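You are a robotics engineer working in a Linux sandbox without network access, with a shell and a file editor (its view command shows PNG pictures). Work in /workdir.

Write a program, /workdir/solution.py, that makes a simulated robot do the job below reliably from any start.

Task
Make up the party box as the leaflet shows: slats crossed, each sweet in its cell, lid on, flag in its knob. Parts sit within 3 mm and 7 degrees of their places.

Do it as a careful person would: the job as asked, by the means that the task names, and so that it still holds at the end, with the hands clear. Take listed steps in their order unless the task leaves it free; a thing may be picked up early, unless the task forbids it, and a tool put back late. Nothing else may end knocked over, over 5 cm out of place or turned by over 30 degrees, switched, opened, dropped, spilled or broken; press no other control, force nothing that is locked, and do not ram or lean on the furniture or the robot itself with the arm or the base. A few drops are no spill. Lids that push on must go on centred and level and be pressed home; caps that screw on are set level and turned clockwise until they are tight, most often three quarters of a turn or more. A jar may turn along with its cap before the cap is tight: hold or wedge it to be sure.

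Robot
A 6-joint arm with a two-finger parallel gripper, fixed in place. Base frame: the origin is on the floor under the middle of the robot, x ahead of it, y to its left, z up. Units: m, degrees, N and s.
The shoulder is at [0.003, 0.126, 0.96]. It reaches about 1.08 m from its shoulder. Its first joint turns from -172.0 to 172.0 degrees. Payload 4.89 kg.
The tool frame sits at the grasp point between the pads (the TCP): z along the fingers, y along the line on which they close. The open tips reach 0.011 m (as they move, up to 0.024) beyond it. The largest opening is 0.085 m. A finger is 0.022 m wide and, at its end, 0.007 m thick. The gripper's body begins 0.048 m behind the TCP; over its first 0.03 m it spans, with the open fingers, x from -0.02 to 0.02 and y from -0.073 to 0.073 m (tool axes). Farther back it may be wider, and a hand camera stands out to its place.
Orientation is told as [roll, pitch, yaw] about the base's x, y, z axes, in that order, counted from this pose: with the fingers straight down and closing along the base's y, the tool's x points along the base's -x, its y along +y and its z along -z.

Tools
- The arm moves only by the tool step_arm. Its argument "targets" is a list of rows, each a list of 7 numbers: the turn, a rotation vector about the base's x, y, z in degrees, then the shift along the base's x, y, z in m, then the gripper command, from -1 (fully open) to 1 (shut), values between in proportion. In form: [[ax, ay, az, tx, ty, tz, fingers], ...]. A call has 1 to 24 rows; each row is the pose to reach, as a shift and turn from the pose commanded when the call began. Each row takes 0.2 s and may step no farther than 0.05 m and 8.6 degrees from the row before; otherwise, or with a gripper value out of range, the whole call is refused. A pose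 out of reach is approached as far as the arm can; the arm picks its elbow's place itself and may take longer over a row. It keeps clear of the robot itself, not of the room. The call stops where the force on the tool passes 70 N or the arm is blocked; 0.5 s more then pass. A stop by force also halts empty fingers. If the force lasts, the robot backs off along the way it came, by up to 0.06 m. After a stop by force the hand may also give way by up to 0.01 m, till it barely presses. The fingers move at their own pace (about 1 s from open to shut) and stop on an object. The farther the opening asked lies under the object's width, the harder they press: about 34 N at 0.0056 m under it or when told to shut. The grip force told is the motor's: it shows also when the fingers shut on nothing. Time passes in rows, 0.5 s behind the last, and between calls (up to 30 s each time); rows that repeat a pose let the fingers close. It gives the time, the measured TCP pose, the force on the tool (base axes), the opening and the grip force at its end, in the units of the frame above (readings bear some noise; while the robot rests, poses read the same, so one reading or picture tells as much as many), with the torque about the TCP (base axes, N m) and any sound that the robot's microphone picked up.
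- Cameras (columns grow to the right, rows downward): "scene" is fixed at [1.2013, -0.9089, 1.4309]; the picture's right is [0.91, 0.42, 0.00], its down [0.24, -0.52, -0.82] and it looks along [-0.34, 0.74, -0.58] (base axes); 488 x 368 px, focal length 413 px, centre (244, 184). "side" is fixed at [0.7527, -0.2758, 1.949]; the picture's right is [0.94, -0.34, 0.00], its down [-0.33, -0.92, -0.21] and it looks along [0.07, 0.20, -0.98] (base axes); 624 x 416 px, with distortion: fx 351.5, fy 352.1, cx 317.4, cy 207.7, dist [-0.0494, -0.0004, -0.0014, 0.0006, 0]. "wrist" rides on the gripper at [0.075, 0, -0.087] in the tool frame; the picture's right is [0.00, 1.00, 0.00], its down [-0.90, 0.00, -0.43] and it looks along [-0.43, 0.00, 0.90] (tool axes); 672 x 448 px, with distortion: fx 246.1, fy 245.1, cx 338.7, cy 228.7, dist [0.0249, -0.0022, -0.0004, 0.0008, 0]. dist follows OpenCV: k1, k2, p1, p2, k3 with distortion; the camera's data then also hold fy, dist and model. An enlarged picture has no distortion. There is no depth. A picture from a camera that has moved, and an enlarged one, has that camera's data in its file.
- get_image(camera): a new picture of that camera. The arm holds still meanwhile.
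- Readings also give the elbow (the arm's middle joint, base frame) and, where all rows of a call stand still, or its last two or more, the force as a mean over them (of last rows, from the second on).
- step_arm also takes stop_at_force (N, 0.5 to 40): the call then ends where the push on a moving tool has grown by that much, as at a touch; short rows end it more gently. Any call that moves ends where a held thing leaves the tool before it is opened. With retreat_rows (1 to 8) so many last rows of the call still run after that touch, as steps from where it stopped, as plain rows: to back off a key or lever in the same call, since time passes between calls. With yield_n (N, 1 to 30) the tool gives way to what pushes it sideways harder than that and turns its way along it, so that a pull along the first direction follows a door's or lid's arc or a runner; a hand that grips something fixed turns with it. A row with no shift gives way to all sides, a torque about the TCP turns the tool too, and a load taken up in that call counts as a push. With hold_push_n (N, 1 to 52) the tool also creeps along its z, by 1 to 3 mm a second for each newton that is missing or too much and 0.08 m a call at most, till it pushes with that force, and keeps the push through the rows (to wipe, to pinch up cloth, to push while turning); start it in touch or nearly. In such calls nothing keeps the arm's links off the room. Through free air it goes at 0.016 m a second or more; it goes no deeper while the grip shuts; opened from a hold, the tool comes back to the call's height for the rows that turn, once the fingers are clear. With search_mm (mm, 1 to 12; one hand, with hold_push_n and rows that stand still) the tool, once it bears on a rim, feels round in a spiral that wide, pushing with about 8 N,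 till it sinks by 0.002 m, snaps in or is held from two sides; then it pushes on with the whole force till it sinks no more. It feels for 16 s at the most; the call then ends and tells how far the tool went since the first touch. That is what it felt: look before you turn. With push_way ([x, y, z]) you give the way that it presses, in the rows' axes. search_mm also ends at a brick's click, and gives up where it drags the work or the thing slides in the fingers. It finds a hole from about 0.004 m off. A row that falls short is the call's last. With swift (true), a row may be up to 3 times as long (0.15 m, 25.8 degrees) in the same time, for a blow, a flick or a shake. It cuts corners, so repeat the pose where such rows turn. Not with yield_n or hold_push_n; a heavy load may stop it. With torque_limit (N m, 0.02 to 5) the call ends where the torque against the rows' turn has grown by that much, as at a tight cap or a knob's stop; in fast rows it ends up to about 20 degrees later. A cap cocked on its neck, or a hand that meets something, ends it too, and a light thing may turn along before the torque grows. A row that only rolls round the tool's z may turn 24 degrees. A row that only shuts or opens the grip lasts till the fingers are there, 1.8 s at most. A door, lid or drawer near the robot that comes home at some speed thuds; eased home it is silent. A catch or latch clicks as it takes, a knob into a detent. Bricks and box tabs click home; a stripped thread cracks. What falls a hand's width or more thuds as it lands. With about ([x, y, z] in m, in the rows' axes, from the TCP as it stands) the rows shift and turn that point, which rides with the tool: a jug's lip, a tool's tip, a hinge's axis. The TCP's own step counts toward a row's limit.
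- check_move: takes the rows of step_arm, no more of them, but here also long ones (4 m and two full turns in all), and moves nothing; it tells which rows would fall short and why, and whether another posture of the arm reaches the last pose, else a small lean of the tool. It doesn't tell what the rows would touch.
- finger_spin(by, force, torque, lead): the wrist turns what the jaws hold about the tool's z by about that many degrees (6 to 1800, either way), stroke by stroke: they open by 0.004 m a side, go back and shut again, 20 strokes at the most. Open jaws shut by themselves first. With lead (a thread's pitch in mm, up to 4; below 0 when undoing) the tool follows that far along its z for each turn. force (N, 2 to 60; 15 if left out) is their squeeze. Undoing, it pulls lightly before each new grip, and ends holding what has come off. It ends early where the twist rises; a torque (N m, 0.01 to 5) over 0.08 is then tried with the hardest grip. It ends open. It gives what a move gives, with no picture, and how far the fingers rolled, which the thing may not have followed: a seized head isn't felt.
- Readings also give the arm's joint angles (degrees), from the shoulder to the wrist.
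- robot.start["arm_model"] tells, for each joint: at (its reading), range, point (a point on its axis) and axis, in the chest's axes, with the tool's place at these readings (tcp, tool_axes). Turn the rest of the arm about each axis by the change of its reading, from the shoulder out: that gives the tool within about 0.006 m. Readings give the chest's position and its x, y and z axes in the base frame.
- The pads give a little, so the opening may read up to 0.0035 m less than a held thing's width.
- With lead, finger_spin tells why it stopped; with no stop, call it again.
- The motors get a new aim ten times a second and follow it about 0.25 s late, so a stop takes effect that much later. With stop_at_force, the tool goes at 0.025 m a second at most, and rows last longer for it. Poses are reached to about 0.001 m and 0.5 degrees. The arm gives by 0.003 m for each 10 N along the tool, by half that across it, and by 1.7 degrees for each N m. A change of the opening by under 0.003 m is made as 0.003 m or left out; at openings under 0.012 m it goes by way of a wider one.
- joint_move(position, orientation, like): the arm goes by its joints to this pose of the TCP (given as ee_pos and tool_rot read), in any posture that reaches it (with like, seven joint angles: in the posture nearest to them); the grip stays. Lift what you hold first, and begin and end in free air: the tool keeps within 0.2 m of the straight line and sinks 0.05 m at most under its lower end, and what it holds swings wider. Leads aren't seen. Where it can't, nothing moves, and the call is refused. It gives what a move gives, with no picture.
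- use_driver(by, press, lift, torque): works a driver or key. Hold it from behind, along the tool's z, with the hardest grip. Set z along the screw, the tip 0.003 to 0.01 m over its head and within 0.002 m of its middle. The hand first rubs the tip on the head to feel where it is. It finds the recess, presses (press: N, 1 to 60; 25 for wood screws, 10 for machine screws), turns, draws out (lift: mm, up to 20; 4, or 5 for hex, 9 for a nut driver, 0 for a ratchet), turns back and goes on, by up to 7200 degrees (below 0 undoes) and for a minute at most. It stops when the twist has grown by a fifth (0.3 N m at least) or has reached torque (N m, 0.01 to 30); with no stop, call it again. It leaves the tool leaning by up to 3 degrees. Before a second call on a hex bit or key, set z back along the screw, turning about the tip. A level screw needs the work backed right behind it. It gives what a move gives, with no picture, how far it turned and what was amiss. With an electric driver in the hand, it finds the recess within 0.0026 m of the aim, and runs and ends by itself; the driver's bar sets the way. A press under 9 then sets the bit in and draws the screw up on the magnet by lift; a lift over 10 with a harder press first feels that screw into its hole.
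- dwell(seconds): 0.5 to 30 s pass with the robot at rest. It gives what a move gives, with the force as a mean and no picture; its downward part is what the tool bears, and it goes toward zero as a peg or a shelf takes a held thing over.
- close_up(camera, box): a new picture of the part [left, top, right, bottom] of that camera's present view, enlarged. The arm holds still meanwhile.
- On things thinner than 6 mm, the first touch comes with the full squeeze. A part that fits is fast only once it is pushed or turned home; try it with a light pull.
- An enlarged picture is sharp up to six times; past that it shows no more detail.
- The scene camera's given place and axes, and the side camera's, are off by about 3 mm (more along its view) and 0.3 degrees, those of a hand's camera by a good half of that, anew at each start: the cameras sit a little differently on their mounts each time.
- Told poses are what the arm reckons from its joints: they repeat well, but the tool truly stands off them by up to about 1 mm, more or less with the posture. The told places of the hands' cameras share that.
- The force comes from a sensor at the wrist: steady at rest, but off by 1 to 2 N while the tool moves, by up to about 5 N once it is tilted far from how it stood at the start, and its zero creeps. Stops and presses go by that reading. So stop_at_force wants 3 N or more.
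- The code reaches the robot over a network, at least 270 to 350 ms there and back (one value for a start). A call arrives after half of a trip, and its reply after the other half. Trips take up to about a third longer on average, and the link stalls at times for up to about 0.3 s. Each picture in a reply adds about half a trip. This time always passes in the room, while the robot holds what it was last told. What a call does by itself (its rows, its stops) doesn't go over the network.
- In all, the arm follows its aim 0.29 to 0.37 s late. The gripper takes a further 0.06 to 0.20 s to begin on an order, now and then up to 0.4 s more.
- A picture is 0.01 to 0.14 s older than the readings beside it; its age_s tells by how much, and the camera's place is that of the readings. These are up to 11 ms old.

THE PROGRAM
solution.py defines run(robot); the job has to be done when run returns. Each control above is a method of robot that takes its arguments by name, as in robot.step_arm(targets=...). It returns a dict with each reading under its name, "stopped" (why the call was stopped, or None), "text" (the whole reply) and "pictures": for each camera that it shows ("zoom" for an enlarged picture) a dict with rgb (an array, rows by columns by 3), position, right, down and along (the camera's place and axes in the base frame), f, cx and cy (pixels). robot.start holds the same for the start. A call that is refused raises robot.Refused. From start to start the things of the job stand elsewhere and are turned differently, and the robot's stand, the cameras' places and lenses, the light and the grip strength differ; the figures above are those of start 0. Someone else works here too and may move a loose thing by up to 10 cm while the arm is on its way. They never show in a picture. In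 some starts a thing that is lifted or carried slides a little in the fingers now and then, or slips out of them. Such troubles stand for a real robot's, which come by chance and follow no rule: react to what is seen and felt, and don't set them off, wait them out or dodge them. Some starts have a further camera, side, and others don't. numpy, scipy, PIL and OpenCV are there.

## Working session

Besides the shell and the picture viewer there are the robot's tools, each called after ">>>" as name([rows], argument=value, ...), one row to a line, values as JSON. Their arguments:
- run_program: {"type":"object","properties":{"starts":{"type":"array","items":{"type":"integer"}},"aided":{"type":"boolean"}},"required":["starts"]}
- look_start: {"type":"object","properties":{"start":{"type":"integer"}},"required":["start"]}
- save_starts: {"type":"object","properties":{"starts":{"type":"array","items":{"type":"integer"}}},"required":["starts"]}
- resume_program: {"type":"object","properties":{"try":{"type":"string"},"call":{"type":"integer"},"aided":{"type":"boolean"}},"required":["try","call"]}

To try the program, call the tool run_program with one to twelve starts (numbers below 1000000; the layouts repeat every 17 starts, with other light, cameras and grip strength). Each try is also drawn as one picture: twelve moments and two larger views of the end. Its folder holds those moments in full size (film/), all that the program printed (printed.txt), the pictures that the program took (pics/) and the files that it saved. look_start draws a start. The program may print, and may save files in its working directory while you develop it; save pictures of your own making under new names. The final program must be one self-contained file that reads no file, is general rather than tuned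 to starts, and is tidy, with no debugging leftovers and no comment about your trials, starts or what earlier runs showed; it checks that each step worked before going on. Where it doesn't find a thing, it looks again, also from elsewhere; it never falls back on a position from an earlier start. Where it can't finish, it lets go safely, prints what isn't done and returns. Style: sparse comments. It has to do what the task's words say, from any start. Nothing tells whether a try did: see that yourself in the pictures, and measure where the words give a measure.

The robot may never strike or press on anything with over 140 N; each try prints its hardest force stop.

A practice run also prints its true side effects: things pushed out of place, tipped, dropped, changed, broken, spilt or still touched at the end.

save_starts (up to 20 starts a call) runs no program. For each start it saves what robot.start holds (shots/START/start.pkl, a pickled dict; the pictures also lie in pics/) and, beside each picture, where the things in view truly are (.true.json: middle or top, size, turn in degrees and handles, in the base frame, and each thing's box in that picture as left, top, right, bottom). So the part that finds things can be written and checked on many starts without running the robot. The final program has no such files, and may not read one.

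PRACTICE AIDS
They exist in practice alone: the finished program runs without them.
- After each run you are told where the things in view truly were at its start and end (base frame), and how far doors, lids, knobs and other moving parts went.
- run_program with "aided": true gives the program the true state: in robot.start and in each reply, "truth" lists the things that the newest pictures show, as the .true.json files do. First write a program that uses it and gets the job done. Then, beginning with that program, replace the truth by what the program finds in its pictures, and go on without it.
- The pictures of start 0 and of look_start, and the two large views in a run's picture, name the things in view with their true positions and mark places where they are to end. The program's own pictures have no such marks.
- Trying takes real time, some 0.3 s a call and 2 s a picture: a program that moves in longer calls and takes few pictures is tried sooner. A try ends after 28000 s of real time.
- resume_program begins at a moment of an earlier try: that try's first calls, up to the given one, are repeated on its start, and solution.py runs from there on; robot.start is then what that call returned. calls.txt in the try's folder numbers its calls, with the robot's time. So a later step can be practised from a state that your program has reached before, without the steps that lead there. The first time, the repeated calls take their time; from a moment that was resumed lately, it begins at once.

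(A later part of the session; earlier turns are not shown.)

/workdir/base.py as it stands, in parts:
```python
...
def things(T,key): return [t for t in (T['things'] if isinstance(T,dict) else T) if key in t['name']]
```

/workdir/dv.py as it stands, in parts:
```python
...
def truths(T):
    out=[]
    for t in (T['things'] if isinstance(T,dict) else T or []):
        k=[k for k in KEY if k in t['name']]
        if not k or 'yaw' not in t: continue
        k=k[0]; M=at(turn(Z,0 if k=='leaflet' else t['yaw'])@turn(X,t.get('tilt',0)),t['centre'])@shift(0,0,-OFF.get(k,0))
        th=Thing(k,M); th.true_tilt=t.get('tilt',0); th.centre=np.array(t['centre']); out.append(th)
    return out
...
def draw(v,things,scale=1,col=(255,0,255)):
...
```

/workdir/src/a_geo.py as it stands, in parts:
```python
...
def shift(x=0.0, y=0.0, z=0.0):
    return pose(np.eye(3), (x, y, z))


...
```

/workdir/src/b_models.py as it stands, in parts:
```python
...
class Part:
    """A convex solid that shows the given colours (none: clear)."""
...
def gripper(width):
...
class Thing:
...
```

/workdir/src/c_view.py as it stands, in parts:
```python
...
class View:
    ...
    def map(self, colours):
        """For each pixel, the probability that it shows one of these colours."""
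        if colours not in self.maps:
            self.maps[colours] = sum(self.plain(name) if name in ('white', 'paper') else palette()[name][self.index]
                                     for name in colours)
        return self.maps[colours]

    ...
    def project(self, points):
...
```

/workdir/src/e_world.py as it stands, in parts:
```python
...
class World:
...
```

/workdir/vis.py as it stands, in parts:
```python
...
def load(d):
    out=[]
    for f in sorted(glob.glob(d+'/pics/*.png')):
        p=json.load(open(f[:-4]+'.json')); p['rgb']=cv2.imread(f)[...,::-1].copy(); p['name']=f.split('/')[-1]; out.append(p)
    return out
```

```bash
cd /workdir && cat src/h_job.py src/z_dev.py mk.sh ed.py dv.py sim.py
```

```text
# ---------------------------------------------------------------- the job

STEPS = [(0, 1), (2, 3), (4, 5, 6, 7), (8, 9), (10, 11, 12), (13,), (14,)]
LID, FLAG = 13, 14
TOLERANCE = {'slat': .003, 'lid': .0045, 'flag': .0035, **{kind: .0022 for kind in CELLS}}
PLAY = {'slat': (.001, .0002, .004, .3, 1.5, .2), 'lid': (.002, .0003, .004, 1, 3, 2), 'flag': (.003, .0003, .004, 1, 6, 1),
        **{kind: (.0015, .0003, .004, 0, 0, 0) for kind in CELLS}}
ASIDES = [(-.03, -.49), (-.06, -.49), (-.03, -.42), (-.03, -.25)]


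class Job:
    def __init__(self, robot):
        self.robot, self.arm = robot, Arm(robot)
        self.world = self.home = None
        self.done, self.surveys = set(), 0

    # Looking

    def view(self):
        return self.world.screen(self.arm.view())

    def look(self, point, distance):
        views = []
        for _ in range(2):
            self.travel(viewpoint(self.world, point, distance, self.arm.aim, views), WIDEST)
            views.append(self.view())
        return views

    def inspect(self, thing):
        views = self.look(apply(thing.T, thing.middle), .06 + thing.radius / 2)
        if self.world.measure(thing, views).match < PLAUSIBLE:
            raise Setback(f'the {thing.kind} is not where it was')
        thing.inspected = True

    def inspect_box(self, things):
        """Measures the box and these things in it from close by."""
        world = self.world
        views = self.look(np.mean([apply(t.T, t.middle) for t in things or world.all('box')], axis=0), .1)
        if not any(thing.kind in ('lid', 'flag') for thing in things):
            world.track_box(views)
        for thing in things:
            if world.measure(thing, views).match < PLAUSIBLE:
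                raise Setback(f'the {thing.kind} is not where it was')

    def find_board(self):
        for _ in range(3):
            board = find_board([View(self.robot.get_image(camera='scene')['pictures']['scene'])])
            board = board or find_board([self.arm.view()])
            if board:
                return board
            self.arm.move(at(hand(RNG.uniform(-30, 30), 15), (.55, RNG.uniform(-.3, .1), 1.12)))
        raise Setback('the board is not in sight')

    def survey(self):
        """Finds everything from above; later surveys look from other places as well."""
        arm = self.arm
        if not self.world:
            arm.move(at(arm.aim, (*arm.aim[:2, 3], 1.12)))
            self.world = World(self.find_board())
        world, views = self.world, []
        for x, y, z, yaw, tilt in ((-.09, .33, .34, 0, 8), (-.09, 0, .34, 0, 8), (-.09, -.3, .34, 0, 8),
                                   (-.04, -.1, .31, 90, 0), (0, .15, .31, -90, 0)):
            vary = RNG.uniform(-1, 1, 3) * (self.surveys > 0)
            tool = world.board.T @ shift(x + .04 * vary[0], y + .06 * vary[1], z) @ hand(yaw + 30 * vary[2], tilt)
            while not links(tool[None])[0][0]:
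                tool = shift(*.02 * unit((BASE - tool[:3, 3]) * (1, 1, 0))) @ tool
            self.travel(tool, WIDEST)
            views.append(arm.view())
        self.surveys += 1
        packed = {t: inv(world.one('box').T) @ t.T for t in world.boxed() if t.kind not in ('lid', 'flag')} if world.one('box') else {}
        world.survey(views)
        if not world.one('box') or not world.one('leaflet'):
            world.things = []
            raise Setback('the box or the leaflet is not in sight')
        if self.home is None:
            self.home = world.one('leaflet').T
        if self.done >= set(range(LID)) and world.occupant(LID, .008):
            for thing, T in packed.items():
                thing.T = world.one('box').T @ T
            world.things = [t for t in world.things if t.kind in ('leaflet', 'box', 'lid', 'flag')] + list(packed)
        if arm.mount is MOUNT:
            self.calibrate()
        covers = [t for t in world.boxed() if t.kind in ('lid', 'flag')]
        self.inspect_box(covers if world.one('lid') in covers else world.boxed())

    def calibrate(self):
        """Finds the camera's mount from the fingers, seen against the box's floor, and then the board's height."""
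        arm, world, box = self.arm, self.world, self.world.one('box')
        self.travel(viewpoint(world, box.p, .1, hand(0), []), WIDEST)
        view = arm.view()
        pads = view.project(apply(arm.T, np.array(list(product(both(.011), both(.052), (-.026, .014))))))
        middle, half = (pads.min(0) + pads.max(0)) / 2, .56 * np.ptp(pads[:, 0]) * view.size / view.size[0]
        mount, quality = calibrated(arm.view([int(v) for v in (*middle - half, *middle + half)]), arm.T)
        arm.mount = mount if quality > .5 else MOUNT.copy()
        views = self.look(box.p, .1)
        if fit(box, views, world.things, (.005, .005, .005, 0, 0, 3), reaches=(12, 6, 4, 2, 2)).match > SURE:
            lift = shift(0, 0, box.p[2] - world.board.p[2])
            for thing in (world.board, *world.around(box)):
                thing.T = lift @ thing.T

    # Moving things

    def travel(self, tool, opening=None):
        arm = self.arm
        load = arm.load and (arm.load, arm.grip)
        first, middle, second = route(self.world, arm.aim, tool, max(arm.width, opening or 0), load)
        arm.opening = opening or arm.opening
        if not arm.move(first, first, middle, second, second, tool) or norm((arm.T - tool)[:3, 3]) > .005:
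            raise Setback('the arm did not get there')

    def raised(self, tool):
        """The tool lifted so that its load clears what lies on the table."""
        load = self.arm.load
        gap = self.world.table + CRUISE - lowest(tool @ self.arm.grip, load.parts)
        return shift(0, 0, .008 if load.kind == 'leaflet' else max(gap, .03)) @ tool

    def release(self, opening):
        arm = self.arm
        if arm.load:
            arm.load.T, arm.load = arm.T @ arm.grip, None
        arm.fingers(opening)
        arm.move(shift(0, 0, .015) @ arm.aim @ shift(0, 0, -.04), step=.012)

    def pick(self, thing, grasp):
        arm, tool = self.arm, grasp.tool
        self.travel(tool @ shift(0, 0, -STANDOFF), grasp.opening)
        if thing.kind != 'leaflet':
            before = thing.T
            fit(thing, [self.view()], self.world.around(), (.003, .003, .0002, 0, 0, 2), reaches=(6, 3, 2))
            if thing.match < PLAUSIBLE or norm(thing.p - before[:3, 3]) > .005:
                raise Setback(f'the {thing.kind} has moved')
            tool = thing.T @ inv(before) @ tool
        arm.move(tool @ shift(0, 0, -.035))
        arm.move(tool, step=.006, touch=5)
        if norm((arm.T - tool)[:3, 3]) < .003:
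            gripped = tool @ grasp.grip
            arm.fingers(0 if grasp.width < .01 else min(grasp.width - .005, .029 if thing.kind in CELLS else 1))
            if arm.holding and abs(arm.width - grasp.width) < .009:
                grip = inv(arm.T) @ gripped
                arm.load, arm.grip = thing, at(grasp.grip, grip[:3, 3] + Y * (grasp.grip - grip)[1, 3])
                arm.move(self.raised(arm.aim), step=.01)
                return
        self.release(grasp.opening)
        raise Setback(f'the {thing.kind} could not be gripped')

    def sight(self, seat):
        """Measures the load in the fingers and where it is to go."""
        arm, world, thing = self.arm, self.world, self.arm.load
        thing.T = arm.T @ arm.grip
        view = self.view()
        if fit(thing, [view], world.around(), PLAY[thing.kind], arm.T).match > PLAUSIBLE:
            arm.grip = inv(arm.T) @ thing.T
        if seat == FLAG:
            lid = world.one('lid')
            if fit(lid, [view], world.around(), (.002, .002, .0002, 0, 0, 1)).match < PLAUSIBLE:
                raise Setback('the lid is not where it was')
        elif seat is not None:
            world.track_box([view])
        thing.T = arm.T @ arm.grip

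    def toe_in(self, tool):
        """Hooks one end of the slat into its groove and draws it against the wall; returns the tool's goal."""
        slat = tool @ self.arm.grip
        ways = []
        for toe in (-tool[:3, 0], tool[:3, 0]):
            frame = at(turn(Z, heading(slat[:3, 0] * np.sign(slat[:3, 0] @ toe))), slat[:3, 3])
            ways.append(np.array([frame @ shift(x, 0, z) @ turn(Y, pitch) @ inv(frame) @ tool for x, z, pitch in (
                (-.003, .036, 4), (-.003, .028, 4), (.002, .028, 4), (.002, .028, 4), (.0015, .022, 0), (.001, .015, 0), (.001, 0, 0))]))
        way = max(ways, key=lambda way: links(way)[0].sum())
        self.arm.move(*way[:-1], step=.004)
        return way[-1]

    def lower(self, tool, touch, beyond):
        """Goes down till it bears; tells how far above the goal that was."""
        self.arm.move(shift(0, 0, -beyond) @ tool, step=.004, touch=touch)
        return self.arm.T[2, 3] - tool[2, 3]

    def seat(self, plan):
        arm, world, kind, number = self.arm, self.world, plan.thing.kind, plan.goal.seat
        turned = at(inv(world.seat(number)) @ plan.goal.T, (0, 0, 0))
        for _ in range(1 if kind == 'slat' else 3):
            self.travel(self.raised(world.seat(number) @ turned @ inv(arm.grip)))
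            self.sight(number)
            tool = world.seat(number) @ turned @ inv(arm.grip)
            self.travel(self.raised(tool))
            if kind in CELLS:
                if self.lower(above_cells(world, tool, plan.grasp.width, -.005), 4, 0) < .009:
                    return self.release(max(plan.grasp.width + .002, arm.width + .002))
            elif self.lower(self.toe_in(tool) if kind == 'slat' else tool, {'slat': 8, 'lid': 12, 'flag': 4}[kind], .004) < .008:
                return self.release(plan.grasp.opening)
            arm.move(self.raised(tool), step=.008)
        raise Setback(f'the {kind} does not go in')

    def set_down(self, T, opening):
        arm = self.arm
        self.travel(self.raised(T @ inv(arm.grip)))
        if arm.load.kind != 'leaflet':
            self.sight(None)
        self.lower(T @ inv(arm.grip), 10 if arm.load.kind == 'slat' else 4, .002)
        self.release(opening)

    def stand_up(self, slat, T, edge):
        """Leans the slat on the board's edge and pushes its foot till it is nearly upright."""
        arm = self.arm
        self.travel(self.raised(T @ inv(arm.grip)))
        self.lower(T @ inv(arm.grip), 4, 0)
        self.release(.028)
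        slat.T = edge @ shift(-.002, 0, .012) @ turn(Y, -21) @ at(inv(edge) @ T, (0, 0, 0))
        tools = pushes(edge)
        tool = tools[np.argmax(access(self.world, tools, .06, [slat]))]
        behind = shift(*-.0122 * edge[:3, 0]) @ tool
        self.travel(shift(0, 0, STANDOFF) @ behind, .06)
        if arm.move(behind, step=.008, touch=5):
            arm.move(tool, step=.002)
            arm.move(behind, step=.006)
        arm.move(shift(0, 0, STANDOFF) @ behind, step=.012)

    def carry_out(self, plan):
        thing, grasp, goal = plan.thing, plan.grasp, plan.goal
        self.pick(thing, grasp)
        origin = self.arm.aim @ self.arm.grip
        origin = at(origin, thing.p)
        for other in self.world.things:
            other.inspected = False
        try:
            if isinstance(goal.seat, int):
                self.seat(plan)
            elif goal.seat is None:
                self.set_down(goal.T, grasp.opening)
            else:
                self.stand_up(thing, goal.T, goal.seat)
        except Setback:
            if self.arm.load:
                self.set_down(origin, grasp.opening)
            raise
        if isinstance(goal.seat, int):
            thing.T = at(thing.T, self.world.seat(goal.seat)[:3, 3])
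            self.inspect_box([thing])
        else:
            self.inspect(thing)

    # Deciding

    def take_stock(self):
        """Notes which seats are filled; returns the things in them."""
        occupants = {number: self.world.occupant(number, TOLERANCE[kind] + .0008 * (number in self.done))
                     for number, (kind, _) in enumerate(SEATS)}
        self.done = {number for number, thing in occupants.items() if thing}
        return list(occupants.values())

    def leaflet_plan(self, T):
        return best_plan(self.world, self.world.one('leaflet'), lambda grasp: [Goal(0, shift(0, 0, .001) @ T, None)], self.arm.aim)

    def choose(self, things, seats):
        """The next move: straight to a seat if possible, else one that prepares for it; the leaflet makes way if it must."""
        world, leaflet = self.world, self.world.one('leaflet')
        here, up = leaflet.T, SEATS[min(seats)][1][2, 2] > 0
        places = [here] + [T for T in [self.home] + [self.home @ shift(*aside) for aside in ASIDES] if norm((T - here)[:3, 3]) > .02]
        for mode, place in product(('seat', 'upright', 'move'), places):
            leaflet.T, plans = place, []
            for thing in things:
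                if mode == 'seat':
                    own = [number for number in seats if SEATS[number][0] == thing.kind]
                    goals = lambda grasp: seat_goals(world, thing, grasp, own)
                elif mode == 'upright':
                    spots = (leaning_sites if thing.kind == 'slat' else free_spots)(world, thing)
                    goals = lambda grasp: upright_goals(world, thing, grasp, spots, up)
                else:
                    attitude = turn(X, 35) @ level(thing.T) if thing.kind == 'slat' and abs(thing.tilt - 90) > 60 else thing.T
                    parkings = parking_goals(thing, [(0, attitude)], free_spots(world, thing))
                    goals = lambda grasp: parkings
                plans.append(best_plan(world, thing, goals, self.arm.aim))
            leaflet.T = here
            plan = min(filter(None, plans), key=lambda plan: plan.cost, default=None)
            plan = plan if plan is None or place is here else self.leaflet_plan(place)
            if plan:
                return plan
        raise Setback(f'no way to move the {things[0].kind}')

    def next_plan(self):
        world = self.world
        seated = self.take_stock()
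        seats = next((set(step) - self.done for step in STEPS if set(step) - self.done), None)
        if not seats:
            away = norm(world.one('leaflet').p - self.home[:3, 3]) > .02
            return away and (self.leaflet_plan(self.home) or self.fail('no way to put the leaflet back'))
        strays = [t for t in world.boxed() if t not in seated]
        loose = [t for t in world.things if t not in seated and t.kind in {SEATS[number][0] for number in seats}]
        if not strays and not loose:
            raise Setback(f'no {SEATS[min(seats)][0]} in sight')
        return self.choose(strays or loose, seats)

    def fail(self, why):
        raise Setback(why)

    def work(self):
        self.survey()
        for _ in range(80):
            plan = self.next_plan()
            if not plan:
                return True
            if plan.thing.inspected:
                self.carry_out(plan)
            else:
                self.inspect(plan.thing)

    def back_off(self):
        """Lets go of anything still held, once it bears, and rises."""
        arm = self.arm
        if arm.load:
            self.lower(shift(0, 0, -.3) @ arm.aim, 4, 0)
            self.release(arm.width + .015)
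        arm.move(shift(0, 0, np.clip(1.1 - arm.aim[2, 3], 0, .05)) @ arm.aim, step=.015)


def run(robot):
    job = Job(robot)
    for _ in range(14):
        try:
            job.work()
            break
        except (Setback, robot.Refused) as trouble:
            print('Starting over from what is there:', trouble)
            job.back_off()
    job.back_off()
    missing = [kind for number, (kind, _) in enumerate(SEATS) if number not in job.done]
    print('Not done: ' + ', '.join(missing) if missing else 'The party box is made up.')


# ---- dev harness
import pickle, time, traceback
np.set_printoptions(precision=4, suppress=True, linewidth=200)
class D: t0=time.process_time(); truth=None; calls=0; time=0; recs=[]; job=None; lines=[]
def log(*a):
    D.lines.append(f'[{D.calls}] '+' '.join(str(x) for x in a)); open('log.txt','w').write('\n'.join(D.lines)+'\n')
OFF={'lid':.0335,'flag':.0425,'box':.016,'leaflet':.133}
def err(t):
    T=D.truth['things'] if isinstance(D.truth,dict) else D.truth or []
    c=[o for o in T if t.kind in o['name'] and 'yaw' in o]
    if not c: return f'{t.kind[:5]} m{t.match:.2f}'
    p=apply(t.T,np.array([0,0,OFF.get(t.kind,0)])); o=min(c,key=lambda o:norm(p-o['centre']))
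    yaw=f" y{wrap(heading(t.T[:3,0])-o['yaw'],SYMMETRY.get(t.kind,90)):.1f}" if t.kind not in CELLS else ''
    return f"{t.kind[:5]} e{','.join('%.1f'%x for x in (p-o['centre'])*1000)}{yaw} t{t.tilt:.0f}/{o.get('tilt',0)} m{t.match:.2f}"
class Proxy:
    def __init__(s,r): s.r=r; s.start=r.start; s.Refused=r.Refused
    def __getattr__(s,n):
        def f(**k):
            r=getattr(s.r,n)(**k); D.calls+=1
            if r.get('truth') and r.get('pictures'): D.truth=r['truth']
            if r.get('stopped') and 'changed by' not in r['stopped']: log('STOP',r['stopped'][:60])
            D.last=r; D.time=r.get('time_s',D.time)
            if r.get('ft_force') and norm(r['ft_force'])>9: log('FORCE',r['ft_force'],r['ee_pos'])
            return r
        return f
def state():
    J=D.job; W=J.world; A=J.arm
    return dict(call=D.calls,T=A.T,width=A.width,mount=A.mount,truth=D.truth,board=W and W.board.T,done=set(J.done),home=J.home,
        things=W and [(t.kind,t.T,t.notches) for t in W.things],fixed=W and [(t.kind,t.T,t.corners) for t in W.fixed],load=A.load and W.things.index(A.load),grip=A.grip)
def hook(cls,name,after=None,before=None):
    f=getattr(cls,name)
    def g(s,*a,**k):
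        if before: before(s,*a)
        try: r=f(s,*a,**k)
        except Setback as e:
            if not hasattr(e,'told'): e.told=1; log('SETBACK in',name,e,[err(x) for x in a if isinstance(x,Thing)])
            raise
        if after: after(s,r,*a)
        return r
    setattr(cls,name,g)
def tag(p):
    sg=lambda T:np.degrees(np.arcsin(-T[2,0])); put=p.goal.T@inv(p.grasp.grip)
    return f"== {p.thing.kind} {p.thing.p.round(3)} T{p.thing.tilt:.0f} -> {p.goal.seat if not isinstance(p.goal.seat,np.ndarray) else 'edge'} {p.goal.T[:3,3].round(3)} yaw {split(p.grasp.tool)[5]:.0f},{split(put)[5]:.0f} tilt {sg(p.grasp.tool):.0f},{sg(put):.0f} w{p.grasp.width} c{p.cost:.1f} t={D.time:.0f}"
def offs(J,t):
    W=J.world; k=min((k for k in range(15) if SEATS[k][0]==t.kind),key=lambda k:norm(W.seat(k)[:3,3]-t.p)); return f"{err(t)} off{k}:"+','.join('%.1f'%x for x in (t.p-W.seat(k)[:3,3])*1000)
hook(Arm,'view',lambda s,r,*a:D.recs.append(state()))
hook(Job,'carry_out',before=lambda s,p:log(tag(p)))
hook(Job,'inspect',lambda s,r,t:log(' insp',err(t),f'n{t.notches:.1f}' if t.kind=='slat' else ''))
hook(Job,'inspect_box',lambda s,r,ts:log(' box',err(s.world.one('box')),*[offs(s,t) for t in ts]))
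hook(Job,'pick',lambda s,r,t,g:log(' pick',err(t),'w',s.arm.width,D.last['grip_force']))
def pre(s,*a): D.g=s.arm.grip
hook(Job,'sight',lambda s,r,seat:log(' sight',err(s.arm.load),'d',((s.arm.grip-D.g)[:3,3]*1000).round(1),'%.1f'%np.degrees(cv2.Rodrigues((s.arm.grip@inv(D.g))[:3,:3])[0][1,0]),err(s.world.one('lid' if seat==FLAG else 'box'))),pre)
hook(Job,'lower',lambda s,r,*a:log(' lower %.1f'%(r*1000),D.last['ft_force']))
hook(World,'survey',lambda s,r,v:log('survey',len(s.things),' | '.join(f'{t.kind[:4]} {t.match:.2f}'+(f' T{t.tilt:.0f}' if 8<t.tilt<172 else '') for t in s.things)))
hook(Job,'calibrate',lambda s,r:log('calib',((s.arm.mount-MOUNT)[:3,3]*1000).round(1),'board z %.4f'%s.world.board.p[2],err(s.world.one('box'))))
for n in ('survey','next_plan','travel'): hook(Job,n)
_init=Job.__init__
def init(s,r): D.job=s; _init(s,r)
Job.__init__=init
_run=run
def run(robot):
    try: _run(Proxy(robot))
    except Exception: log(traceback.format_exc())
    log('END',sorted(D.job.done),'t',D.time,'cpu %.0f'%(time.process_time()-D.t0)); pickle.dump(D.recs,open('recs.pkl','wb'))
#!/bin/bash
cd /workdir; if [ "$1" = final ]; then cat src/[a-y]_*.py > solution.py; else cat src/*.py > solution.py; fi; python -m py_compile solution.py && wc -l solution.py
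import sys
def sub(f,*pairs):
    f='/workdir/src/'+f; s=open(f).read()
    for a,b in zip(pairs[::2],pairs[1::2]):
        if s.count(a)!=1: print('!!',s.count(a),'matches:',a[:70]); continue
        s=s.replace(a,b)
    open(f,'w').write(s)
def between(f,a,b,new):
    f='/workdir/src/'+f; s=open(f).read(); i=s.index(a); j=s.index(b,i+1) if b else len(s); open(f,'w').write(s[:i]+new+s[j:])
# dev helpers: load the sources and recorded pictures
import pickle,glob,json,sys,time
src=''.join(open(f).read() for f in sorted(glob.glob('/workdir/src/[a-y]_*.py')))
exec(compile(src,'core','exec'))
from mont import mont
np.set_printoptions(precision=4,suppress=True,linewidth=200)
Bs={0:(.825,-.13),1:(.825,-.18),2:(.875,-.23),3:(.825,-.13),4:(.825,-.23),5:(.775,-.23),6:(.875,-.18),7:(.875,-.13),8:(.875,-.23),9:(.875,-.13),10:(.775,-.18),11:(.925,-.13),12:(.925,-.13),13:(.925,-.08),14:(.875,-.18),15:(.825,-.28),16:(.875,-.23)}
def shots(d): return pickle.load(open(f'/workdir/runs/{d}/shots.pkl','rb'))
def oldview(s,mount=None):
    T=pose(s['R'],s['p']); v=View(s,T@(MOUNT if mount is None else mount),[Thing('gripper',T,gripper(round(s['w'],4)))]); v.tool=T; v.tag=s['tag']; v.truth=s.get('truth'); return v
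KEY={'slat':'slat','chocolate':'chocolate','coconut':'coconut','strawberry':'strawberry','fudge':'fudge','lid':'lid','flag':'flag','leaflet':'leaflet','box':'box'}
OFF={'lid':.0335,'flag':.0425,'box':.016,'leaflet':.133}
def truths(T):
    out=[]
    for t in (T['things'] if isinstance(T,dict) else T or []):
        k=[k for k in KEY if k in t['name']]
        if not k or 'yaw' not in t: continue
        k=k[0]; M=at(turn(Z,0 if k=='leaflet' else t['yaw'])@turn(X,t.get('tilt',0)),t['centre'])@shift(0,0,-OFF.get(k,0))
        th=Thing(k,M); th.true_tilt=t.get('tilt',0); th.centre=np.array(t['centre']); out.append(th)
    return out
def layout(n):
    out=[]
    for f in glob.glob(f'/workdir/shots/{n%17}/pics/*.true.json'):
        for t in truths(json.load(open(f))):
            if not any(o.kind==t.kind and norm(o.p-t.p)<.003 for o in out): out.append(t)
    return out
def draw(v,things,scale=1,col=(255,0,255)):
    im=cv2.resize(v.rgb[...,::-1].copy(),None,fx=scale,fy=scale,interpolation=cv2.INTER_CUBIC)
    for t in things:
        eye=apply(inv(t.T),v.eye)
        for part in t.parts:
            P,N=part.outline(eye,3/v.f[0]/scale)
            for q in (v.project(apply(t.T,P))+.5)*scale-.5:
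                if abs(q).max()<1e4: cv2.circle(im,(int(round(q[0])),int(round(q[1]))),1 if scale>1 else 0,col,-1)
    return im
def mount_of(d):
    S=[s for s in shots(d) if s['tag']=='fb']
    if not S: return MOUNT,0
    v=oldview(S[0]); return calibrated(v,v.tool)
def delta(T,T0): return np.r_[(T[:3,3]-T0[:3,3])*1000,np.degrees(cv2.Rodrigues((T@inv(T0))[:3,:3])[0].T[0])].round(2)
def scene_of(d):
    p=json.load(open(f'/workdir/{d}/pics/000_scene.json')); p['rgb']=cv2.imread(f'/workdir/{d}/pics/000_scene.png')[...,::-1].copy(); return View(p)
def compare(W,L,n):
    L=[t for t in L if t.kind!='box']+[Thing('box',shift(*Bs[n%17],.752))]
    for t in W.things:
        c=[o for o in L if o.kind==t.kind]
        o=min(c,key=lambda o:norm(o.p-t.p)) if c else t
        print(f'{t.kind[:5]} {((t.p-o.p)*1000).round(0)} tilt {t.tilt:.0f}/{getattr(o,"true_tilt",0)} m {t.match:.2f}',end=' | ')
    print()
COLS={n:c[len(c)//2] for n,*c in SHADES[::-1]}; COLS.update(white=(255,255,255),fudge=(255,120,0),dark=(110,0,110),yellow=(255,255,0),red=(255,0,0),blue=(0,0,255),orange=(0,255,255))
def cls(v): return np.clip(sum(v.map((n,))[...,None]*np.array(c[::-1]) for n,c in COLS.items()),0,255).astype(np.uint8)
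def crop(v,im,p,size=.035,out=110):
    q=v.project(p); h=int(size*v.f[0]/norm(p-v.eye)*1.1)+2
    if not(0<=q[0]<672 and 0<=q[1]<448): return np.zeros((out,out,3),np.uint8)
    return cv2.resize(cv2.getRectSubPix(im,(2*h,2*h),tuple(map(float,q))),(out,out),interpolation=cv2.INTER_CUBIC)
# planner dry run on the true layouts with an ideal arm
from dv import *
class R: pass
def setup(n):
    s=pickle.load(open(f'shots/{n}/start.pkl','rb')); r=R(); r.start=s
    J=Job(r); B=Bs[n]; W=J.world=World(Thing('board',shift(B[0]-.04,B[1],.752)))
    L=[t for t in layout(n) if t.kind not in('box','leaflet')]
    for t in L:
        if t.kind in CELLS and t.true_tilt<8: t.T=shift(*t.p)
        if t.kind in CELLS and t.true_tilt>8: t.T=at(turn(Z,RNG.uniform(0,360))@t.T,t.p); t.T=shift(0,0,-W.rise(t))@t.T
    W.things=L+[Thing('box',shift(*B,.752)),Thing('leaflet',shift(B[0]-.315,B[1],.74))]
    W.fixed=[Thing('rack',at(level(t.T),t.p)) for t in W.all('slat')]+[Thing('stand',shift(*W.one('flag').p[:2],.752)),
       Thing('cloth',shift(B[0]-.315,B[1]+.376,.74),[block(both(.09),both(.12),(0,.11),'yellow')])]
    J.home=W.one('leaflet').T; A=J.arm; A.aim=A.T=at(hand(0),(B[0]-.1,B[1],1.08))
    return J,W,A,B
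def dry(n):
    J,W,A,B=setup(n); out=[]
    def go(T,w,load=None):
        c=route(W,A.aim,T,w,load); A.aim=T; return max(x[2,3] for x in c)
    for i in range(45):
        t0=time.time()
        try:
            p=J.next_plan()
            if not p: break
            t=p.thing; g=p.grasp; put=p.goal.T@inv(g.grip); t1=time.time()
            for k in range(2):
                v=R(); T=viewpoint(W,apply(t.T,t.middle),.06+t.radius/2,A.aim,[u] if k else []); go(T,.085); u=v; u.eye=apply(T,MOUNT[:3,3])
            go(g.tool@shift(0,0,-.05),g.opening); A.load,A.grip=t,g.grip; A.aim=J.raised(g.tool); z=go(J.raised(put),g.width,(t,g.grip)); z-=A.aim[2,3]; A.load=None
        except Setback as e: out.append(f'!!{e}'); break
        a,b=split(g.tool),split(put); sg=lambda T:np.degrees(np.arcsin(-T[2,0]))
        out.append(f"{t.kind[:3]}>{p.goal.seat if not isinstance(p.goal.seat,np.ndarray) else 'edge'}"+(f"[{p.goal.T[1,3]-B[1]:.2f}]" if t.kind=='leaflet' else f"({sg(g.tool):.0f},{sg(put):.0f})")+(f"c{p.cost:.0f}" if p.cost>4 else '')+(f"^{z:.2f}" if z>.02 else '')+(f" {t1-t0:.0f}+{time.time()-t1:.0f}s" if time.time()-t0>5 else ''))
        t.T=W.seat(p.goal.seat) if isinstance(p.goal.seat,int) else p.goal.T
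        if t.kind in CELLS and t.tilt<25: t.T=shift(*t.p); t.T=shift(0,0,-W.rise(t))@t.T
        A.aim=put@shift(0,0,-.05)
    print(n,' '.join(out),flush=True)
if __name__=='__main__':
    for n in map(int,sys.argv[1:]): dry(n)
```

View /workdir/start0/pics/000_scene.png

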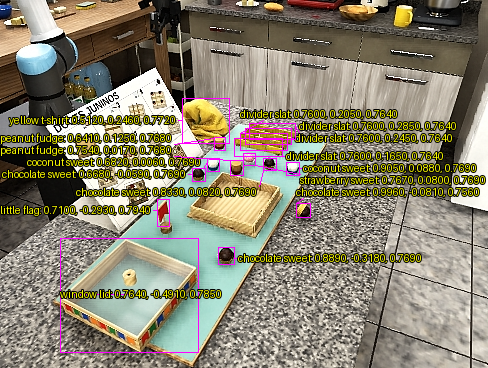

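```bash
cd /workdir && ls runs && ls runs/018_start3 | head -20 && head -90 runs/018_start3/log.txt | cut -c1-220; ls runs/018_start3/pics | wc -l
```

```text
002_start3
003_start3
004_start3
005_start3
006_start0
006_start10
006_start3
006_start5
007_start1
007_start10
007_start5
008_start3
009_start3
011_start3
012_start3
013_start0
013_start1
013_start10
013_start20
013_start37
013_start5
014_start3
015_start12
016_start2
017_start3
018_start3
calls.txt
film
film.png
log.txt
pics
printed.txt
recs.pkl
solution.py
[13] survey 17 leaf 0.60 | box 0.90 | lid 0.62 | flag 0.65 T9 | slat 0.79 | slat 0.78 T171 | slat 0.78 | slat 0.73 | choc 0.81 | choc 0.79 | choc 0.77 | choc 0.65 | coco 0.78 | coco 0.73 | stra 0.74 | fudg 0.66 | fudg 0.
[20] calib [-1.7 -0.8 -0.4] board z 0.7528 box e0.3,-0.3,0.8 y-0.1 t0/0 m0.88
[24]  box box e-0.1,-0.5,0.5 y-0.1 t0/0 m0.89
[28]  insp slat e-0.2,-0.3,1.1 y-0.0 t0/0 m0.87 n1.1
[28] == slat [0.76  0.205 0.765] T0 -> 1 [ 0.797 -0.13   0.77 ] yaw -0,90 tilt 0,0 w0.003 c1.3 t=90
[34]  pick slat e0.1,-0.2,1.1 y-0.1 t0/0 m0.70 w 0.0029 30.7
[36]  sight slat e0.3,0.8,1.7 y-0.1 t1/0 m0.68 d [-0.1  0.   1. ] 1.0 box e0.3,0.3,0.5 y0.0 t0/0 m0.85
[39]  lower 1.7 [0.1, 0.5, 1.1]
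[45]  box box e0.3,-0.1,0.6 y-0.2 t0/0 m0.87 slat e0.2,0.1,0.6 y-0.2 t0/0 m0.87 off1:-0.1,0.1,0.5
[49]  insp slat e0.1,-0.2,0.7 y-0.0 t0/0 m0.86 n0.7
[49] == slat [0.76  0.165 0.765] T0 -> 0 [ 0.853 -0.129  0.77 ] yaw -0,90 tilt -0,0 w0.003 c1.4 t=143
[55]  pick slat e0.1,-0.1,0.7 y-0.0 t0/0 m0.72 w 0.0029 30.9
[57]  sight slat e0.1,0.1,1.4 y-0.2 t1/0 m0.66 d [-0.4  0.  -0.8] 0.6 box e0.2,0.2,0.4 y-0.1 t0/0 m0.82
[60]  lower 1.8 [0.2, 0.0, 1.4]
[66]  box box e0.1,-0.2,0.5 y0.1 t0/0 m0.85 slat e-0.5,0.6,0.4 y-0.3 t0/0 m0.88 off0:0.4,-0.3,0.4
[70]  insp slat e0.3,0.1,1.2 y-0.0 t180/180 m0.86 n1.5
[70] == slat [0.76  0.245 0.765] T180 -> 2 [ 0.825 -0.1    0.77 ] yaw -0,0 tilt 0,0 w0.003 c0.5 t=197
[76]  pick slat e-0.6,-0.3,1.2 y-0.1 t180/180 m0.68 w 0.0029 30.6
[78]  sight slat e-0.1,-0.1,4.9 y-0.1 t179/180 m0.68 d [-0.8 -0.  -3.6] 0.7 box e0.3,-0.4,0.5 y0.0 t0/0 m0.83
[81]  lower 4.9 [-0.2, 1.1, 0.9]
[87]  box box e0.6,0.7,0.7 y-0.2 t0/0 m0.84 slat e-1.0,-0.4,0.5 y-0.1 t180/180 m0.84 off2:-1.7,-0.1,0.2
[91]  insp slat e-0.3,-0.1,0.6 y-0.0 t180/180 m0.82 n1.2
[91] == slat [0.76  0.285 0.765] T180 -> 3 [ 0.827 -0.156  0.77 ] yaw -0,-0 tilt 0,0 w0.003 c0.2 t=249
[97]  pick slat e0.5,-0.1,0.6 y-0.0 t180/180 m0.71 w 0.0029 31.0
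[99]  sight slat e0.7,-0.4,5.3 y-0.1 t180/180 m0.68 d [-0.  -0.  -4.3] 0.4 box e0.8,0.2,0.7 y-0.0 t0/0 m0.81
[102]  lower 4.6 [-0.3, 0.6, 1.8]
[108]  box box e-0.1,-0.1,0.9 y0.2 t0/0 m0.83 slat e-1.9,-0.2,0.3 y-0.0 t180/180 m0.86 off3:-1.9,-0.1,-0.2
[112]  insp choco e0.6,0.6,-0.7 t0/0 m0.82 
[116]  insp choco e0.4,-0.4,-0.3 t0/0 m0.84 
[116] == chocolate [0.75  0.35  0.756] T0 -> 5 [ 0.884 -0.185  0.798] yaw -70,-90 tilt 0,0 w0.037 c1.6 t=325
[122]  pick choco e0.4,-1.2,-0.7 t0/0 m0.71 w 0.036 20.3
[124]  sight choco e0.1,-1.4,-2.1 t0/0 m0.50 d [-0.8  0.1  1.3] 0.0 box e-0.5,-0.4,-0.1 y-0.0 t0/0 m0.70
[126]  lower -0.4 [0.0, 0.7, 0.5]
[132]  box box e-0.2,0.3,0.4 y-0.2 t0/0 m0.84 choco e-0.3,-0.4,-0.8 t0/0 m0.75 off5:0.1,1.5,-0.8
[136]  insp choco e-0.2,0.3,-0.1 t0/0 m0.86 
[136] == chocolate [0.68  0.025 0.769] T0 -> 4 [ 0.883 -0.073  0.797] yaw 105,90 tilt 0,0 w0.037 c1.7 t=386
[142]  pick choco e-0.4,0.9,-0.1 t0/0 m0.77 w 0.0364 21.5
[144]  sight choco e-0.2,2.6,-2.7 t0/0 m0.69 d [-1.   0.   2.6] 0.0 box e-0.2,0.6,-0.2 y-0.0 t0/0 m0.71
[146]  lower 0.0 [-0.2, 0.8, 0.1]
[152]  box box e0.2,-0.1,0.6 y0.2 t0/0 m0.84 choco e0.3,-0.9,-0.1 t0/0 m0.69 off4:1.2,-3.0,-0.1
[156]  insp choco e0.8,0.1,-0.5 t0/0 m0.68 
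[156] == chocolate [ 0.884 -0.075  0.774] T0 -> 6 [ 0.77  -0.073  0.779] yaw 30,0 tilt 4,4 w0.027 c11.6 t=439
[163] SETBACK in pick the chocolate could not be gripped ['choco e-0.0,0.2,-0.6 t0/0 m0.71']
[175] survey 17 leaf 0.55 | box 0.87 | lid 0.63 | flag 0.64 | slat 0.77 | slat 0.76 | slat 0.72 | slat 0.70 | choc 0.82 | choc 0.80 | choc 0.80 | choc 0.77 | coco 0.75 | coco 0.60 | stra 0.76 | fudg 0.64 | fudg 0.53
[179]  box box e0.1,-0.1,0.7 y0.1 t0/0 m0.86 slat e-2.8,-0.5,0.4 y0.0 t180/180 m0.81 off3:-2.9,-0.4,0.2 slat e-1.1,0.2,0.5 y0.2 t180/180 m0.82 off2:-1.1,0.3,0.4 slat e0.0,0.3,0.6 y0.2 t180/0 m0.81 off0:0.9,0.4,0.4 slat e
[183]  insp choco e1.0,0.3,-0.4 t0/0 m0.74 
[183] == chocolate [ 0.884 -0.075  0.775] T0 -> None [0.753 0.272 0.771] yaw 5,-0 tilt 0,0 w0.027 c13.0 t=548
[189] STOP stopped in row 3: the held thing left the tool; the commande
[189] SETBACK in pick it slipped out of the fingers ['choco e1.6,0.4,-0.5 t0/0 m0.71']
[201] survey 17 leaf 0.62 | box 0.85 | lid 0.63 | flag 0.67 T9 | slat 0.79 | slat 0.79 | slat 0.74 | slat 0.74 | choc 0.83 | choc 0.81 | choc 0.80 | choc 0.78 | coco 0.75 | coco 0.73 | stra 0.79 | fudg 0.62 | fudg 0.54
[205]  box box e0.4,0.1,0.7 y0.1 t0/0 m0.83 slat e2.5,0.0,0.9 y0.1 t180/180 m0.84 off3:2.0,-0.1,0.8 slat e2.7,0.4,0.8 y0.1 t180/180 m0.85 off2:2.4,0.3,0.6 slat e0.9,5.0,0.7 y-0.0 t0/0 m0.75 off1:0.5,4.9,0.5 slat e0.8,1.9
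[209]  insp slat e0.3,3.3,0.1 y0.1 t0/0 m0.82 n0.0
[209] == slat [ 0.798 -0.126  0.77 ] T0 -> 1 [ 0.798 -0.129  0.77 ] yaw -90,-90 tilt -0,0 w0.003 c0.2 t=655
[215]  pick slat e0.3,2.5,0.2 y0.2 t0/0 m0.64 w 0.0029 30.3
[217]  sight slat e0.0,2.8,3.6 y-0.4 t0/1 m0.48 d [ 0.   0.1 -3.3] 0.0 box e0.3,4.9,-31.9 y-0.6 t0/2 m0.49
[220]  lower 15.6 [-1.6, -0.5, 1.4]
[223]  sight slat e-0.0,1.8,4.9 y0.0 t1/9 m0.50 d [-0.4 -0.1 -1.2] 1.3 box e0.3,3.9,1.1 y-0.6 t0/0 m0.49
[224]  lower 18.6 [-0.1, 1.1, 0.7]
[226] SETBACK in carry_out the slat does not go in []
[238] survey 17 leaf 0.57 | box 0.83 | lid 0.65 | flag 0.74 | slat 0.85 | slat 0.83 | slat 0.77 T170 | slat 0.68 | choc 0.84 | choc 0.82 | choc 0.79 | choc 0.74 | coco 0.78 | coco 0.75 | stra 0.79 | fudg 0.65 | fudg 0.59
[242]  box box e0.2,0.6,0.6 y-0.0 t0/0 m0.82 slat e0.1,-0.2,0.8 y0.0 t172/172 m0.89 off2:0.3,3.2,15.7 slat e0.0,0.3,1.1 y0.5 t172/172 m0.90 off3:0.3,1.7,14.9 slat e0.3,-2.4,6.2 y-0.2 t161/9 m0.73 off1:-0.9,2.5,19.1 slat 
[246]  insp slat e-1.1,3.1,7.2 y-0.4 t2/0 m0.79 n0.0
[246] == slat [ 0.854 -0.127  0.777] T2 -> 0 [ 0.855 -0.131  0.77 ] yaw -89,-89 tilt 2,0 w0.003 c0.3 t=752
[252]  pick slat e0.1,5.4,7.2 y-0.1 t2/0 m0.63 w 0.0029 30.7
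[254]  sight slat e-0.3,6.3,7.4 y0.3 t0/2 m0.46 d [0. 0. 0.] 0.3 box e-0.3,-0.9,0.4 y-0.1 t0/0 m0.63
[256] FORCE [0.2, 3.4, 18.1] [0.8557, -0.1321, 0.8195]
[257]  lower 17.1 [-0.1, 1.9, 1.5]
[260]  sight slat e0.1,7.4,3.9 y0.4 t3/11 m0.59 d [-0.2  0.   0. ] -1.4 box e-0.3,0.1,0.4 y-0.1 t0/0 m0.63
[261]  lower 9.1 [0.0, 1.0, 1.0]
[263] SETBACK in carry_out the slat does not go in []
[275] survey 17 leaf 0.60 | box 0.83 | lid 0.63 | flag 0.72 T9 | slat 0.87 | slat 0.83 | slat 0.78 T170 | slat 0.77 | choc 0.80 | choc 0.79 | choc 0.77 | choc 0.76 | coco 0.78 | coco 0.74 | stra 0.73 | fudg 0.64 | fudg 0
[279]  box box e-0.5,0.2,0.4 y-0.3 t0/0 m0.85 slat e0.6,0.1,0.9 y-0.3 t176/175 m0.88 off2:0.4,-0.1,12.1 slat e-0.0,0.5,0.3 y-0.1 t175/175 m0.89 off3:-0.9,-0.6,15.4 slat e0.1,1.0,-0.3 y0.2 t170/9 m0.85 off0:0.6,-0.5,12.8 
[279] SETBACK in next_plan no way to move the slat []
[291] survey 17 leaf 0.60 | box 0.86 | lid 0.63 | flag 0.69 T9 | slat 0.84 | slat 0.83 | slat 0.80 T171 | slat 0.79 | choc 0.80 | choc 0.77 | choc 0.77 | choc 0.76 | coco 0.77 | coco 0.70 | stra 0.83 | fudg 0.64 | fudg 0
[295]  box box e-0.6,-0.1,0.2 y-0.3 t0/0 m0.84 slat e0.7,0.1,0.5 y-0.3 t176/175 m0.84 off2:0.6,0.2,11.8 slat e0.3,0.4,-0.4 y-0.1 t175/175 m0.84 off3:-0.4,-0.5,14.9 slat e-0.1,1.0,0.4 y0.4 t171/9 m0.86 off0:0.5,-0.2,13.7 
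[295] SETBACK in next_plan no way to move the slat []
[307] survey 17 leaf 0.62 | box 0.84 | lid 0.68 | flag 0.67 T9 | slat 0.84 | slat 0.84 T171 | slat 0.81 | slat 0.80 | choc 0.80 | choc 0.77 | choc 0.76 | choc 0.73 | coco 0.76 | coco 0.69 | stra 0.76 | fudg 0.68 | fudg 0
[311]  box box e-0.4,-0.2,0.8 y-0.3 t0/0 m0.83 slat e0.4,0.4,0.3 y-0.1 t175/175 m0.85 off3:-0.6,-0.4,15.0 slat e0.0,0.9,1.3 y0.4 t9/9 m0.85 off0:0.4,-0.2,14.0 slat e0.8,0.0,0.9 y-0.3 t176/175 m0.84 off2:0.5,0.2,11.7 slat
[315]  insp slat e-0.0,0.8,0.7 y0.5 t171/9 m0.88 n0.0
[315] SETBACK in next_plan no way to move the slat []
[327] survey 17 leaf 0.63 | box 0.86 | lid 0.63 | flag 0.70 | slat 0.85 | slat 0.84 | slat 0.81 T171 | slat 0.77 | choc 0.82 | choc 0.81 | choc 0.77 | choc 0.76 | coco 0.77 | coco 0.74 | stra 0.81 | fudg 0.63 | fudg 0.57
[331]  box box e-0.4,-0.2,0.6 y-0.3 t0/0 m0.84 slat e0.2,0.5,0.5 y-0.1 t175/175 m0.87 off3:-0.7,-0.3,15.3 slat e0.3,0.0,1.1 y-0.3 t176/175 m0.83 off2:0.0,0.2,11.9 slat e-0.2,0.9,1.0 y0.4 t171/9 m0.86 off0:0.2,-0.2,13.9 s
[331] SETBACK in next_plan no way to move the slat []
[343] survey 17 leaf 0.60 | box 0.84 | lid 0.67 | flag 0.68 T9 | slat 0.84 | slat 0.81 T170 | slat 0.81 | slat 0.78 | choc 0.81 | choc 0.79 | choc 0.78 | choc 0.73 | coco 0.78 | coco 0.72 | stra 0.77 | fudg 0.68 | fudg 0
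[347]  box box e-0.5,-0.2,0.8 y-0.4 t0/0 m0.82 slat e0.5,-0.0,1.3 y-0.3 t176/175 m0.84 off2:0.2,0.2,12.0 slat e-0.4,1.3,1.7 y0.5 t171/9 m0.84 off0:0.1,0.2,14.4 slat e0.0,0.5,0.7 y-0.0 t175/175 m0.87 off3:-0.8,-0.3,15.4 s
[347] SETBACK in next_plan no way to move the slat []
[359] survey 17 leaf 0.57 | box 0.86 | lid 0.64 | flag 0.69 T10 | slat 0.83 | slat 0.81 | slat 0.79 T10 | slat 0.74 | choc 0.84 | choc 0.80 | choc 0.76 | choc 0.74 | coco 0.72 | coco 0.69 | stra 0.78 | fudg 0.64 | fudg 0
[363]  box box e-0.4,-0.2,0.7 y-0.4 t0/0 m0.84 slat e0.4,0.6,0.9 y-0.1 t175/175 m0.87 off3:-0.6,-0.3,15.7 slat e0.8,0.0,1.4 y-0.3 t175/175 m0.84 off2:0.5,0.2,12.2 slat e-0.1,0.8,0.7 y0.5 t9/9 m0.86 off0:0.3,-0.3,13.5 sla
[367]  insp slat e0.0,1.0,1.1 y0.5 t9/9 m0.86 n0.1
[367] == slat [ 0.855 -0.132  0.784] T9 -> 0 [ 0.855 -0.132  0.77 ] yaw 91,91 tilt -9,0 w0.003 c0.4 t=1272
382
```

```bash
cd /workdir && cat mont.py; head -20 runs/018_start3/calls.txt | cut -c1-200; cat > rv.py <<'EOF'
# recorded runs made with the dev harness
from dv import *
def recs(d): return {r['call']:r for r in pickle.load(open(f'/workdir/runs/{d}/recs.pkl','rb'))}
def rview(d,r):
    f=glob.glob(f"/workdir/runs/{d}/pics/{r['call']:03d}_*.json")[0]
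    p=json.load(open(f)); p['rgb']=cv2.imread(f[:-5]+'.png')[...,::-1].copy()
    v=View(p,r['T']@r['mount'],[Thing('gripper',r['T'],gripper(round(r['width'],3)))]); v.tool=r['T']; v.rec=r; return v
def rworld(r):
    W=World(Thing('board',r['board']))
    for k,T,n in r['things']: t=Thing(k,T); t.notches=n; W.things.append(t)
    W.fixed=[Thing(k,T,[Part(c,'yellow')] if k=='cloth' else None) for k,T,c in r['fixed']]
    return W
EOF
cat > t11.py <<'EOF'
from rv import *
d='018_start3'; R=recs(d); print([c for c in R if c<165])
ims=[]
for c in [c for c in R if 108<c<153]:
    r=R[c]; v=rview(d,r); L=[t for t in truths(r['truth']) if t.kind=='chocolate']
    t=min(L,key=lambda t:norm(t.p-v.tool[:3,3])); t.T=shift(*t.p)
    im=draw(v,[t],4); q=(v.project(t.p)+.5)*4-.5; h=int(.03*v.f[0]/norm(t.p-v.eye)*4)
    ims.append(cv2.resize(cv2.getRectSubPix(im,(2*h,2*h),tuple(map(float,q))),(300,300),interpolation=cv2.INTER_AREA)); cv2.putText(ims[-1],str(c),(5,20),0,.6,(255,255,255),2)
while len(ims)%5: ims.append(ims[0]*0)
cv2.imwrite('m1.png',np.vstack([np.hstack(ims[i:i+5]) for i in range(0,len(ims),5)]))
EOF
OMP_NUM_THREADS=1 python t11.py; ls -la --time-style=full-iso runs/018_start3 runs/013_start0 runs/013_start5 | head -40; ls -la --time-style=full-iso runs/018_start3/pics | awk 'NR%40==4'
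```

```text
import sys, cv2, numpy as np
def mont(files, out, cols=3, w=640):
    ims=[cv2.imread(f) if isinstance(f,str) else f for f in files]
    h=max(int(i.shape[0]*w/i.shape[1]) for i in ims)
    tiles=[]
    for f,i in zip(files,ims):
        r=cv2.resize(i,(w,int(i.shape[0]*w/i.shape[1])),interpolation=cv2.INTER_CUBIC if w>i.shape[1] else cv2.INTER_AREA)
        t=np.zeros((h,w,3),np.uint8); t[:r.shape[0]]=r
        if isinstance(f,str): cv2.putText(t,f.split('/')[-1],(4,14),0,0.5,(0,0,255),1)
        tiles.append(t)
    while len(tiles)%cols: tiles.append(np.zeros_like(tiles[0]))
    cv2.imwrite(out,np.vstack([np.hstack(tiles[i:i+cols]) for i in range(0,len(tiles),cols)]))
if __name__=="__main__":
    mont(sys.argv[4:],sys.argv[1],int(sys.argv[2]),int(sys.argv[3]))
1 1.5 s step_arm
2 1.9 s get_image
3 6.6 s step_arm
4 7.0 s get_image
5 10.6 s step_arm
6 10.9 s get_image
7 14.5 s step_arm
8 14.8 s get_image
9 19.6 s step_arm
10 20.0 s get_image
11 26.0 s step_arm
12 28.2 s step_arm
13 28.6 s get_image
14 58.8 s step_arm
15 59.2 s get_image
16 59.7 s close_up
17 62.2 s step_arm
18 62.5 s get_image
19 68.2 s step_arm
20 68.5 s get_image
[4, 6, 8, 10, 13, 15, 16, 18, 20, 22, 24, 26, 28, 30, 36, 43, 45, 47, 49, 51, 57, 64, 66, 68, 70, 72, 78, 85, 87, 89, 91, 93, 99, 106, 108, 110, 112, 114, 116, 118, 124, 130, 132, 134, 136, 138, 144, 150, 152, 154, 156, 158]
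runs/013_start0:
total 38740
drwxr-xr-x  4 agent agent     4096 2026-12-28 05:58:25.944218721 +0000 .
drwxr-xr-x 28 agent agent     4096 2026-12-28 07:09:58.068399756 +0000 ..
-rw-r--r--  1 agent agent     3447 1970-01-01 00:00:00.000000000 +0000 calls.txt
drwxr-xr-x  2 agent agent     4096 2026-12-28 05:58:25.848218717 +0000 film
-rw-r--r--  1 agent agent  1918516 1970-01-01 00:00:00.000000000 +0000 film.png
-rw-r--r--  1 agent agent     9153 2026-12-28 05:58:14.005092361 +0000 log.txt
drwxr-xr-x  2 agent agent     4096 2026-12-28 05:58:14.637315533 +0000 pics
-rw-r--r--  1 agent agent        0 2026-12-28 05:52:08.016134245 +0000 printed.txt
-rw-r--r--  1 agent agent 37697557 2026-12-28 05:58:14.672218245 +0000 shots.pkl
-rw-r--r--  1 agent agent     8683 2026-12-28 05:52:07.761112183 +0000 solution.py

runs/013_start5:
total 37776
drwxr-xr-x  4 agent agent     4096 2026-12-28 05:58:02.312217724 +0000 .
drwxr-xr-x 28 agent agent     4096 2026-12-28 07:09:58.068399756 +0000 ..
-rw-r--r--  1 agent agent     3420 1970-01-01 00:00:00.000000000 +0000 calls.txt
drwxr-xr-x  2 agent agent     4096 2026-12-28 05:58:02.252217722 +0000 film
-rw-r--r--  1 agent agent  1841533 1970-01-01 00:00:00.000000000 +0000 film.png
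-rw-r--r--  1 agent agent     8604 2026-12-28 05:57:50.825897662 +0000 log.txt
drwxr-xr-x  2 agent agent     4096 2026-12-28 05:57:51.461368886 +0000 pics
-rw-r--r--  1 agent agent        0 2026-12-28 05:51:50.265744739 +0000 printed.txt
-rw-r--r--  1 agent agent 36791869 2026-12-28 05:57:51.496217268 +0000 shots.pkl
-rw-r--r--  1 agent agent     8683 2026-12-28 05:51:49.996485346 +0000 solution.py

runs/018_start3:
total 2644
drwxr-xr-x  4 agent agent    4096 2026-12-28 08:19:11.856574955 +0000 .
drwxr-xr-x 28 agent agent    4096 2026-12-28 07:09:58.068399756 +0000 ..
-rw-r--r--  1 agent agent   11090 1970-01-01 00:00:00.000000000 +0000 calls.txt
drwxr-xr-x  2 agent agent    4096 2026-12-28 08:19:11.676574948 +0000 film
-rw-r--r--  1 agent agent 1898058 1970-01-01 00:00:00.000000000 +0000 film.png
-rw-r--r--  1 agent agent   15106 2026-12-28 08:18:23.203980154 +0000 log.txt
drwxr-xr-x  2 agent agent   20480 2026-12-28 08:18:14.111759571 +0000 pics
-rw-r--r--  1 agent agent     956 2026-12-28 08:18:23.198264950 +0000 printed.txt
-rw-r--r--  1 agent agent  661466 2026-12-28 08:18:23.220572904 +0000 recs.pkl
-rw-r--r--  1 agent agent   74107 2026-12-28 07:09:58.075664130 +0000 solution.py
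-rw-r--r-- 1 agent agent    198 1970-01-01 00:00:00.000000000 +0000 000_scene.json
-rw-r--r-- 1 agent agent    278 1970-01-01 00:00:00.000000000 +0000 059_wrist.json
-rw-r--r-- 1 agent agent    276 1970-01-01 00:00:00.000000000 +0000 139_wrist.json
-rw-r--r-- 1 agent agent    279 1970-01-01 00:00:00.000000000 +0000 210_wrist.json
-rw-r--r-- 1 agent agent    278 1970-01-01 00:00:00.000000000 +0000 274_wrist.json
-rw-r--r-- 1 agent agent    282 1970-01-01 00:00:00.000000000 +0000 333_wrist.json
-rw-r--r-- 1 agent agent    276 1970-01-01 00:00:00.000000000 +0000 383_wrist.json
-rw-r--r-- 1 agent agent    275 1970-01-01 00:00:00.000000000 +0000 433_wrist.json
-rw-r--r-- 1 agent agent    278 1970-01-01 00:00:00.000000000 +0000 488_wrist.json
-rw-r--r-- 1 agent agent    279 1970-01-01 00:00:00.000000000 +0000 539_wrist.jsonTraceback (most recent call last):
  File "/workdir/t11.py", line 5, in <module>
    r=R[c]; v=rview(d,r); L=[t for t in truths(r['truth']) if t.kind=='chocolate']
              ~~~~~^^^^^
  File "/workdir/rv.py", line 5, in rview
    f=glob.glob(f"/workdir/runs/{d}/pics/{r['call']:03d}_*.json")[0]
      ~~~~~~~~~~~~~~~~~~~~~~~~~~~~~~~~~~~~~~~~~~~~~~~~~~~~~~~~~~~^^^
IndexError: list index out of range
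```

View /workdir/m1.png

```text
The path /workdir/m1.png does not exist. Please provide a valid path.
```

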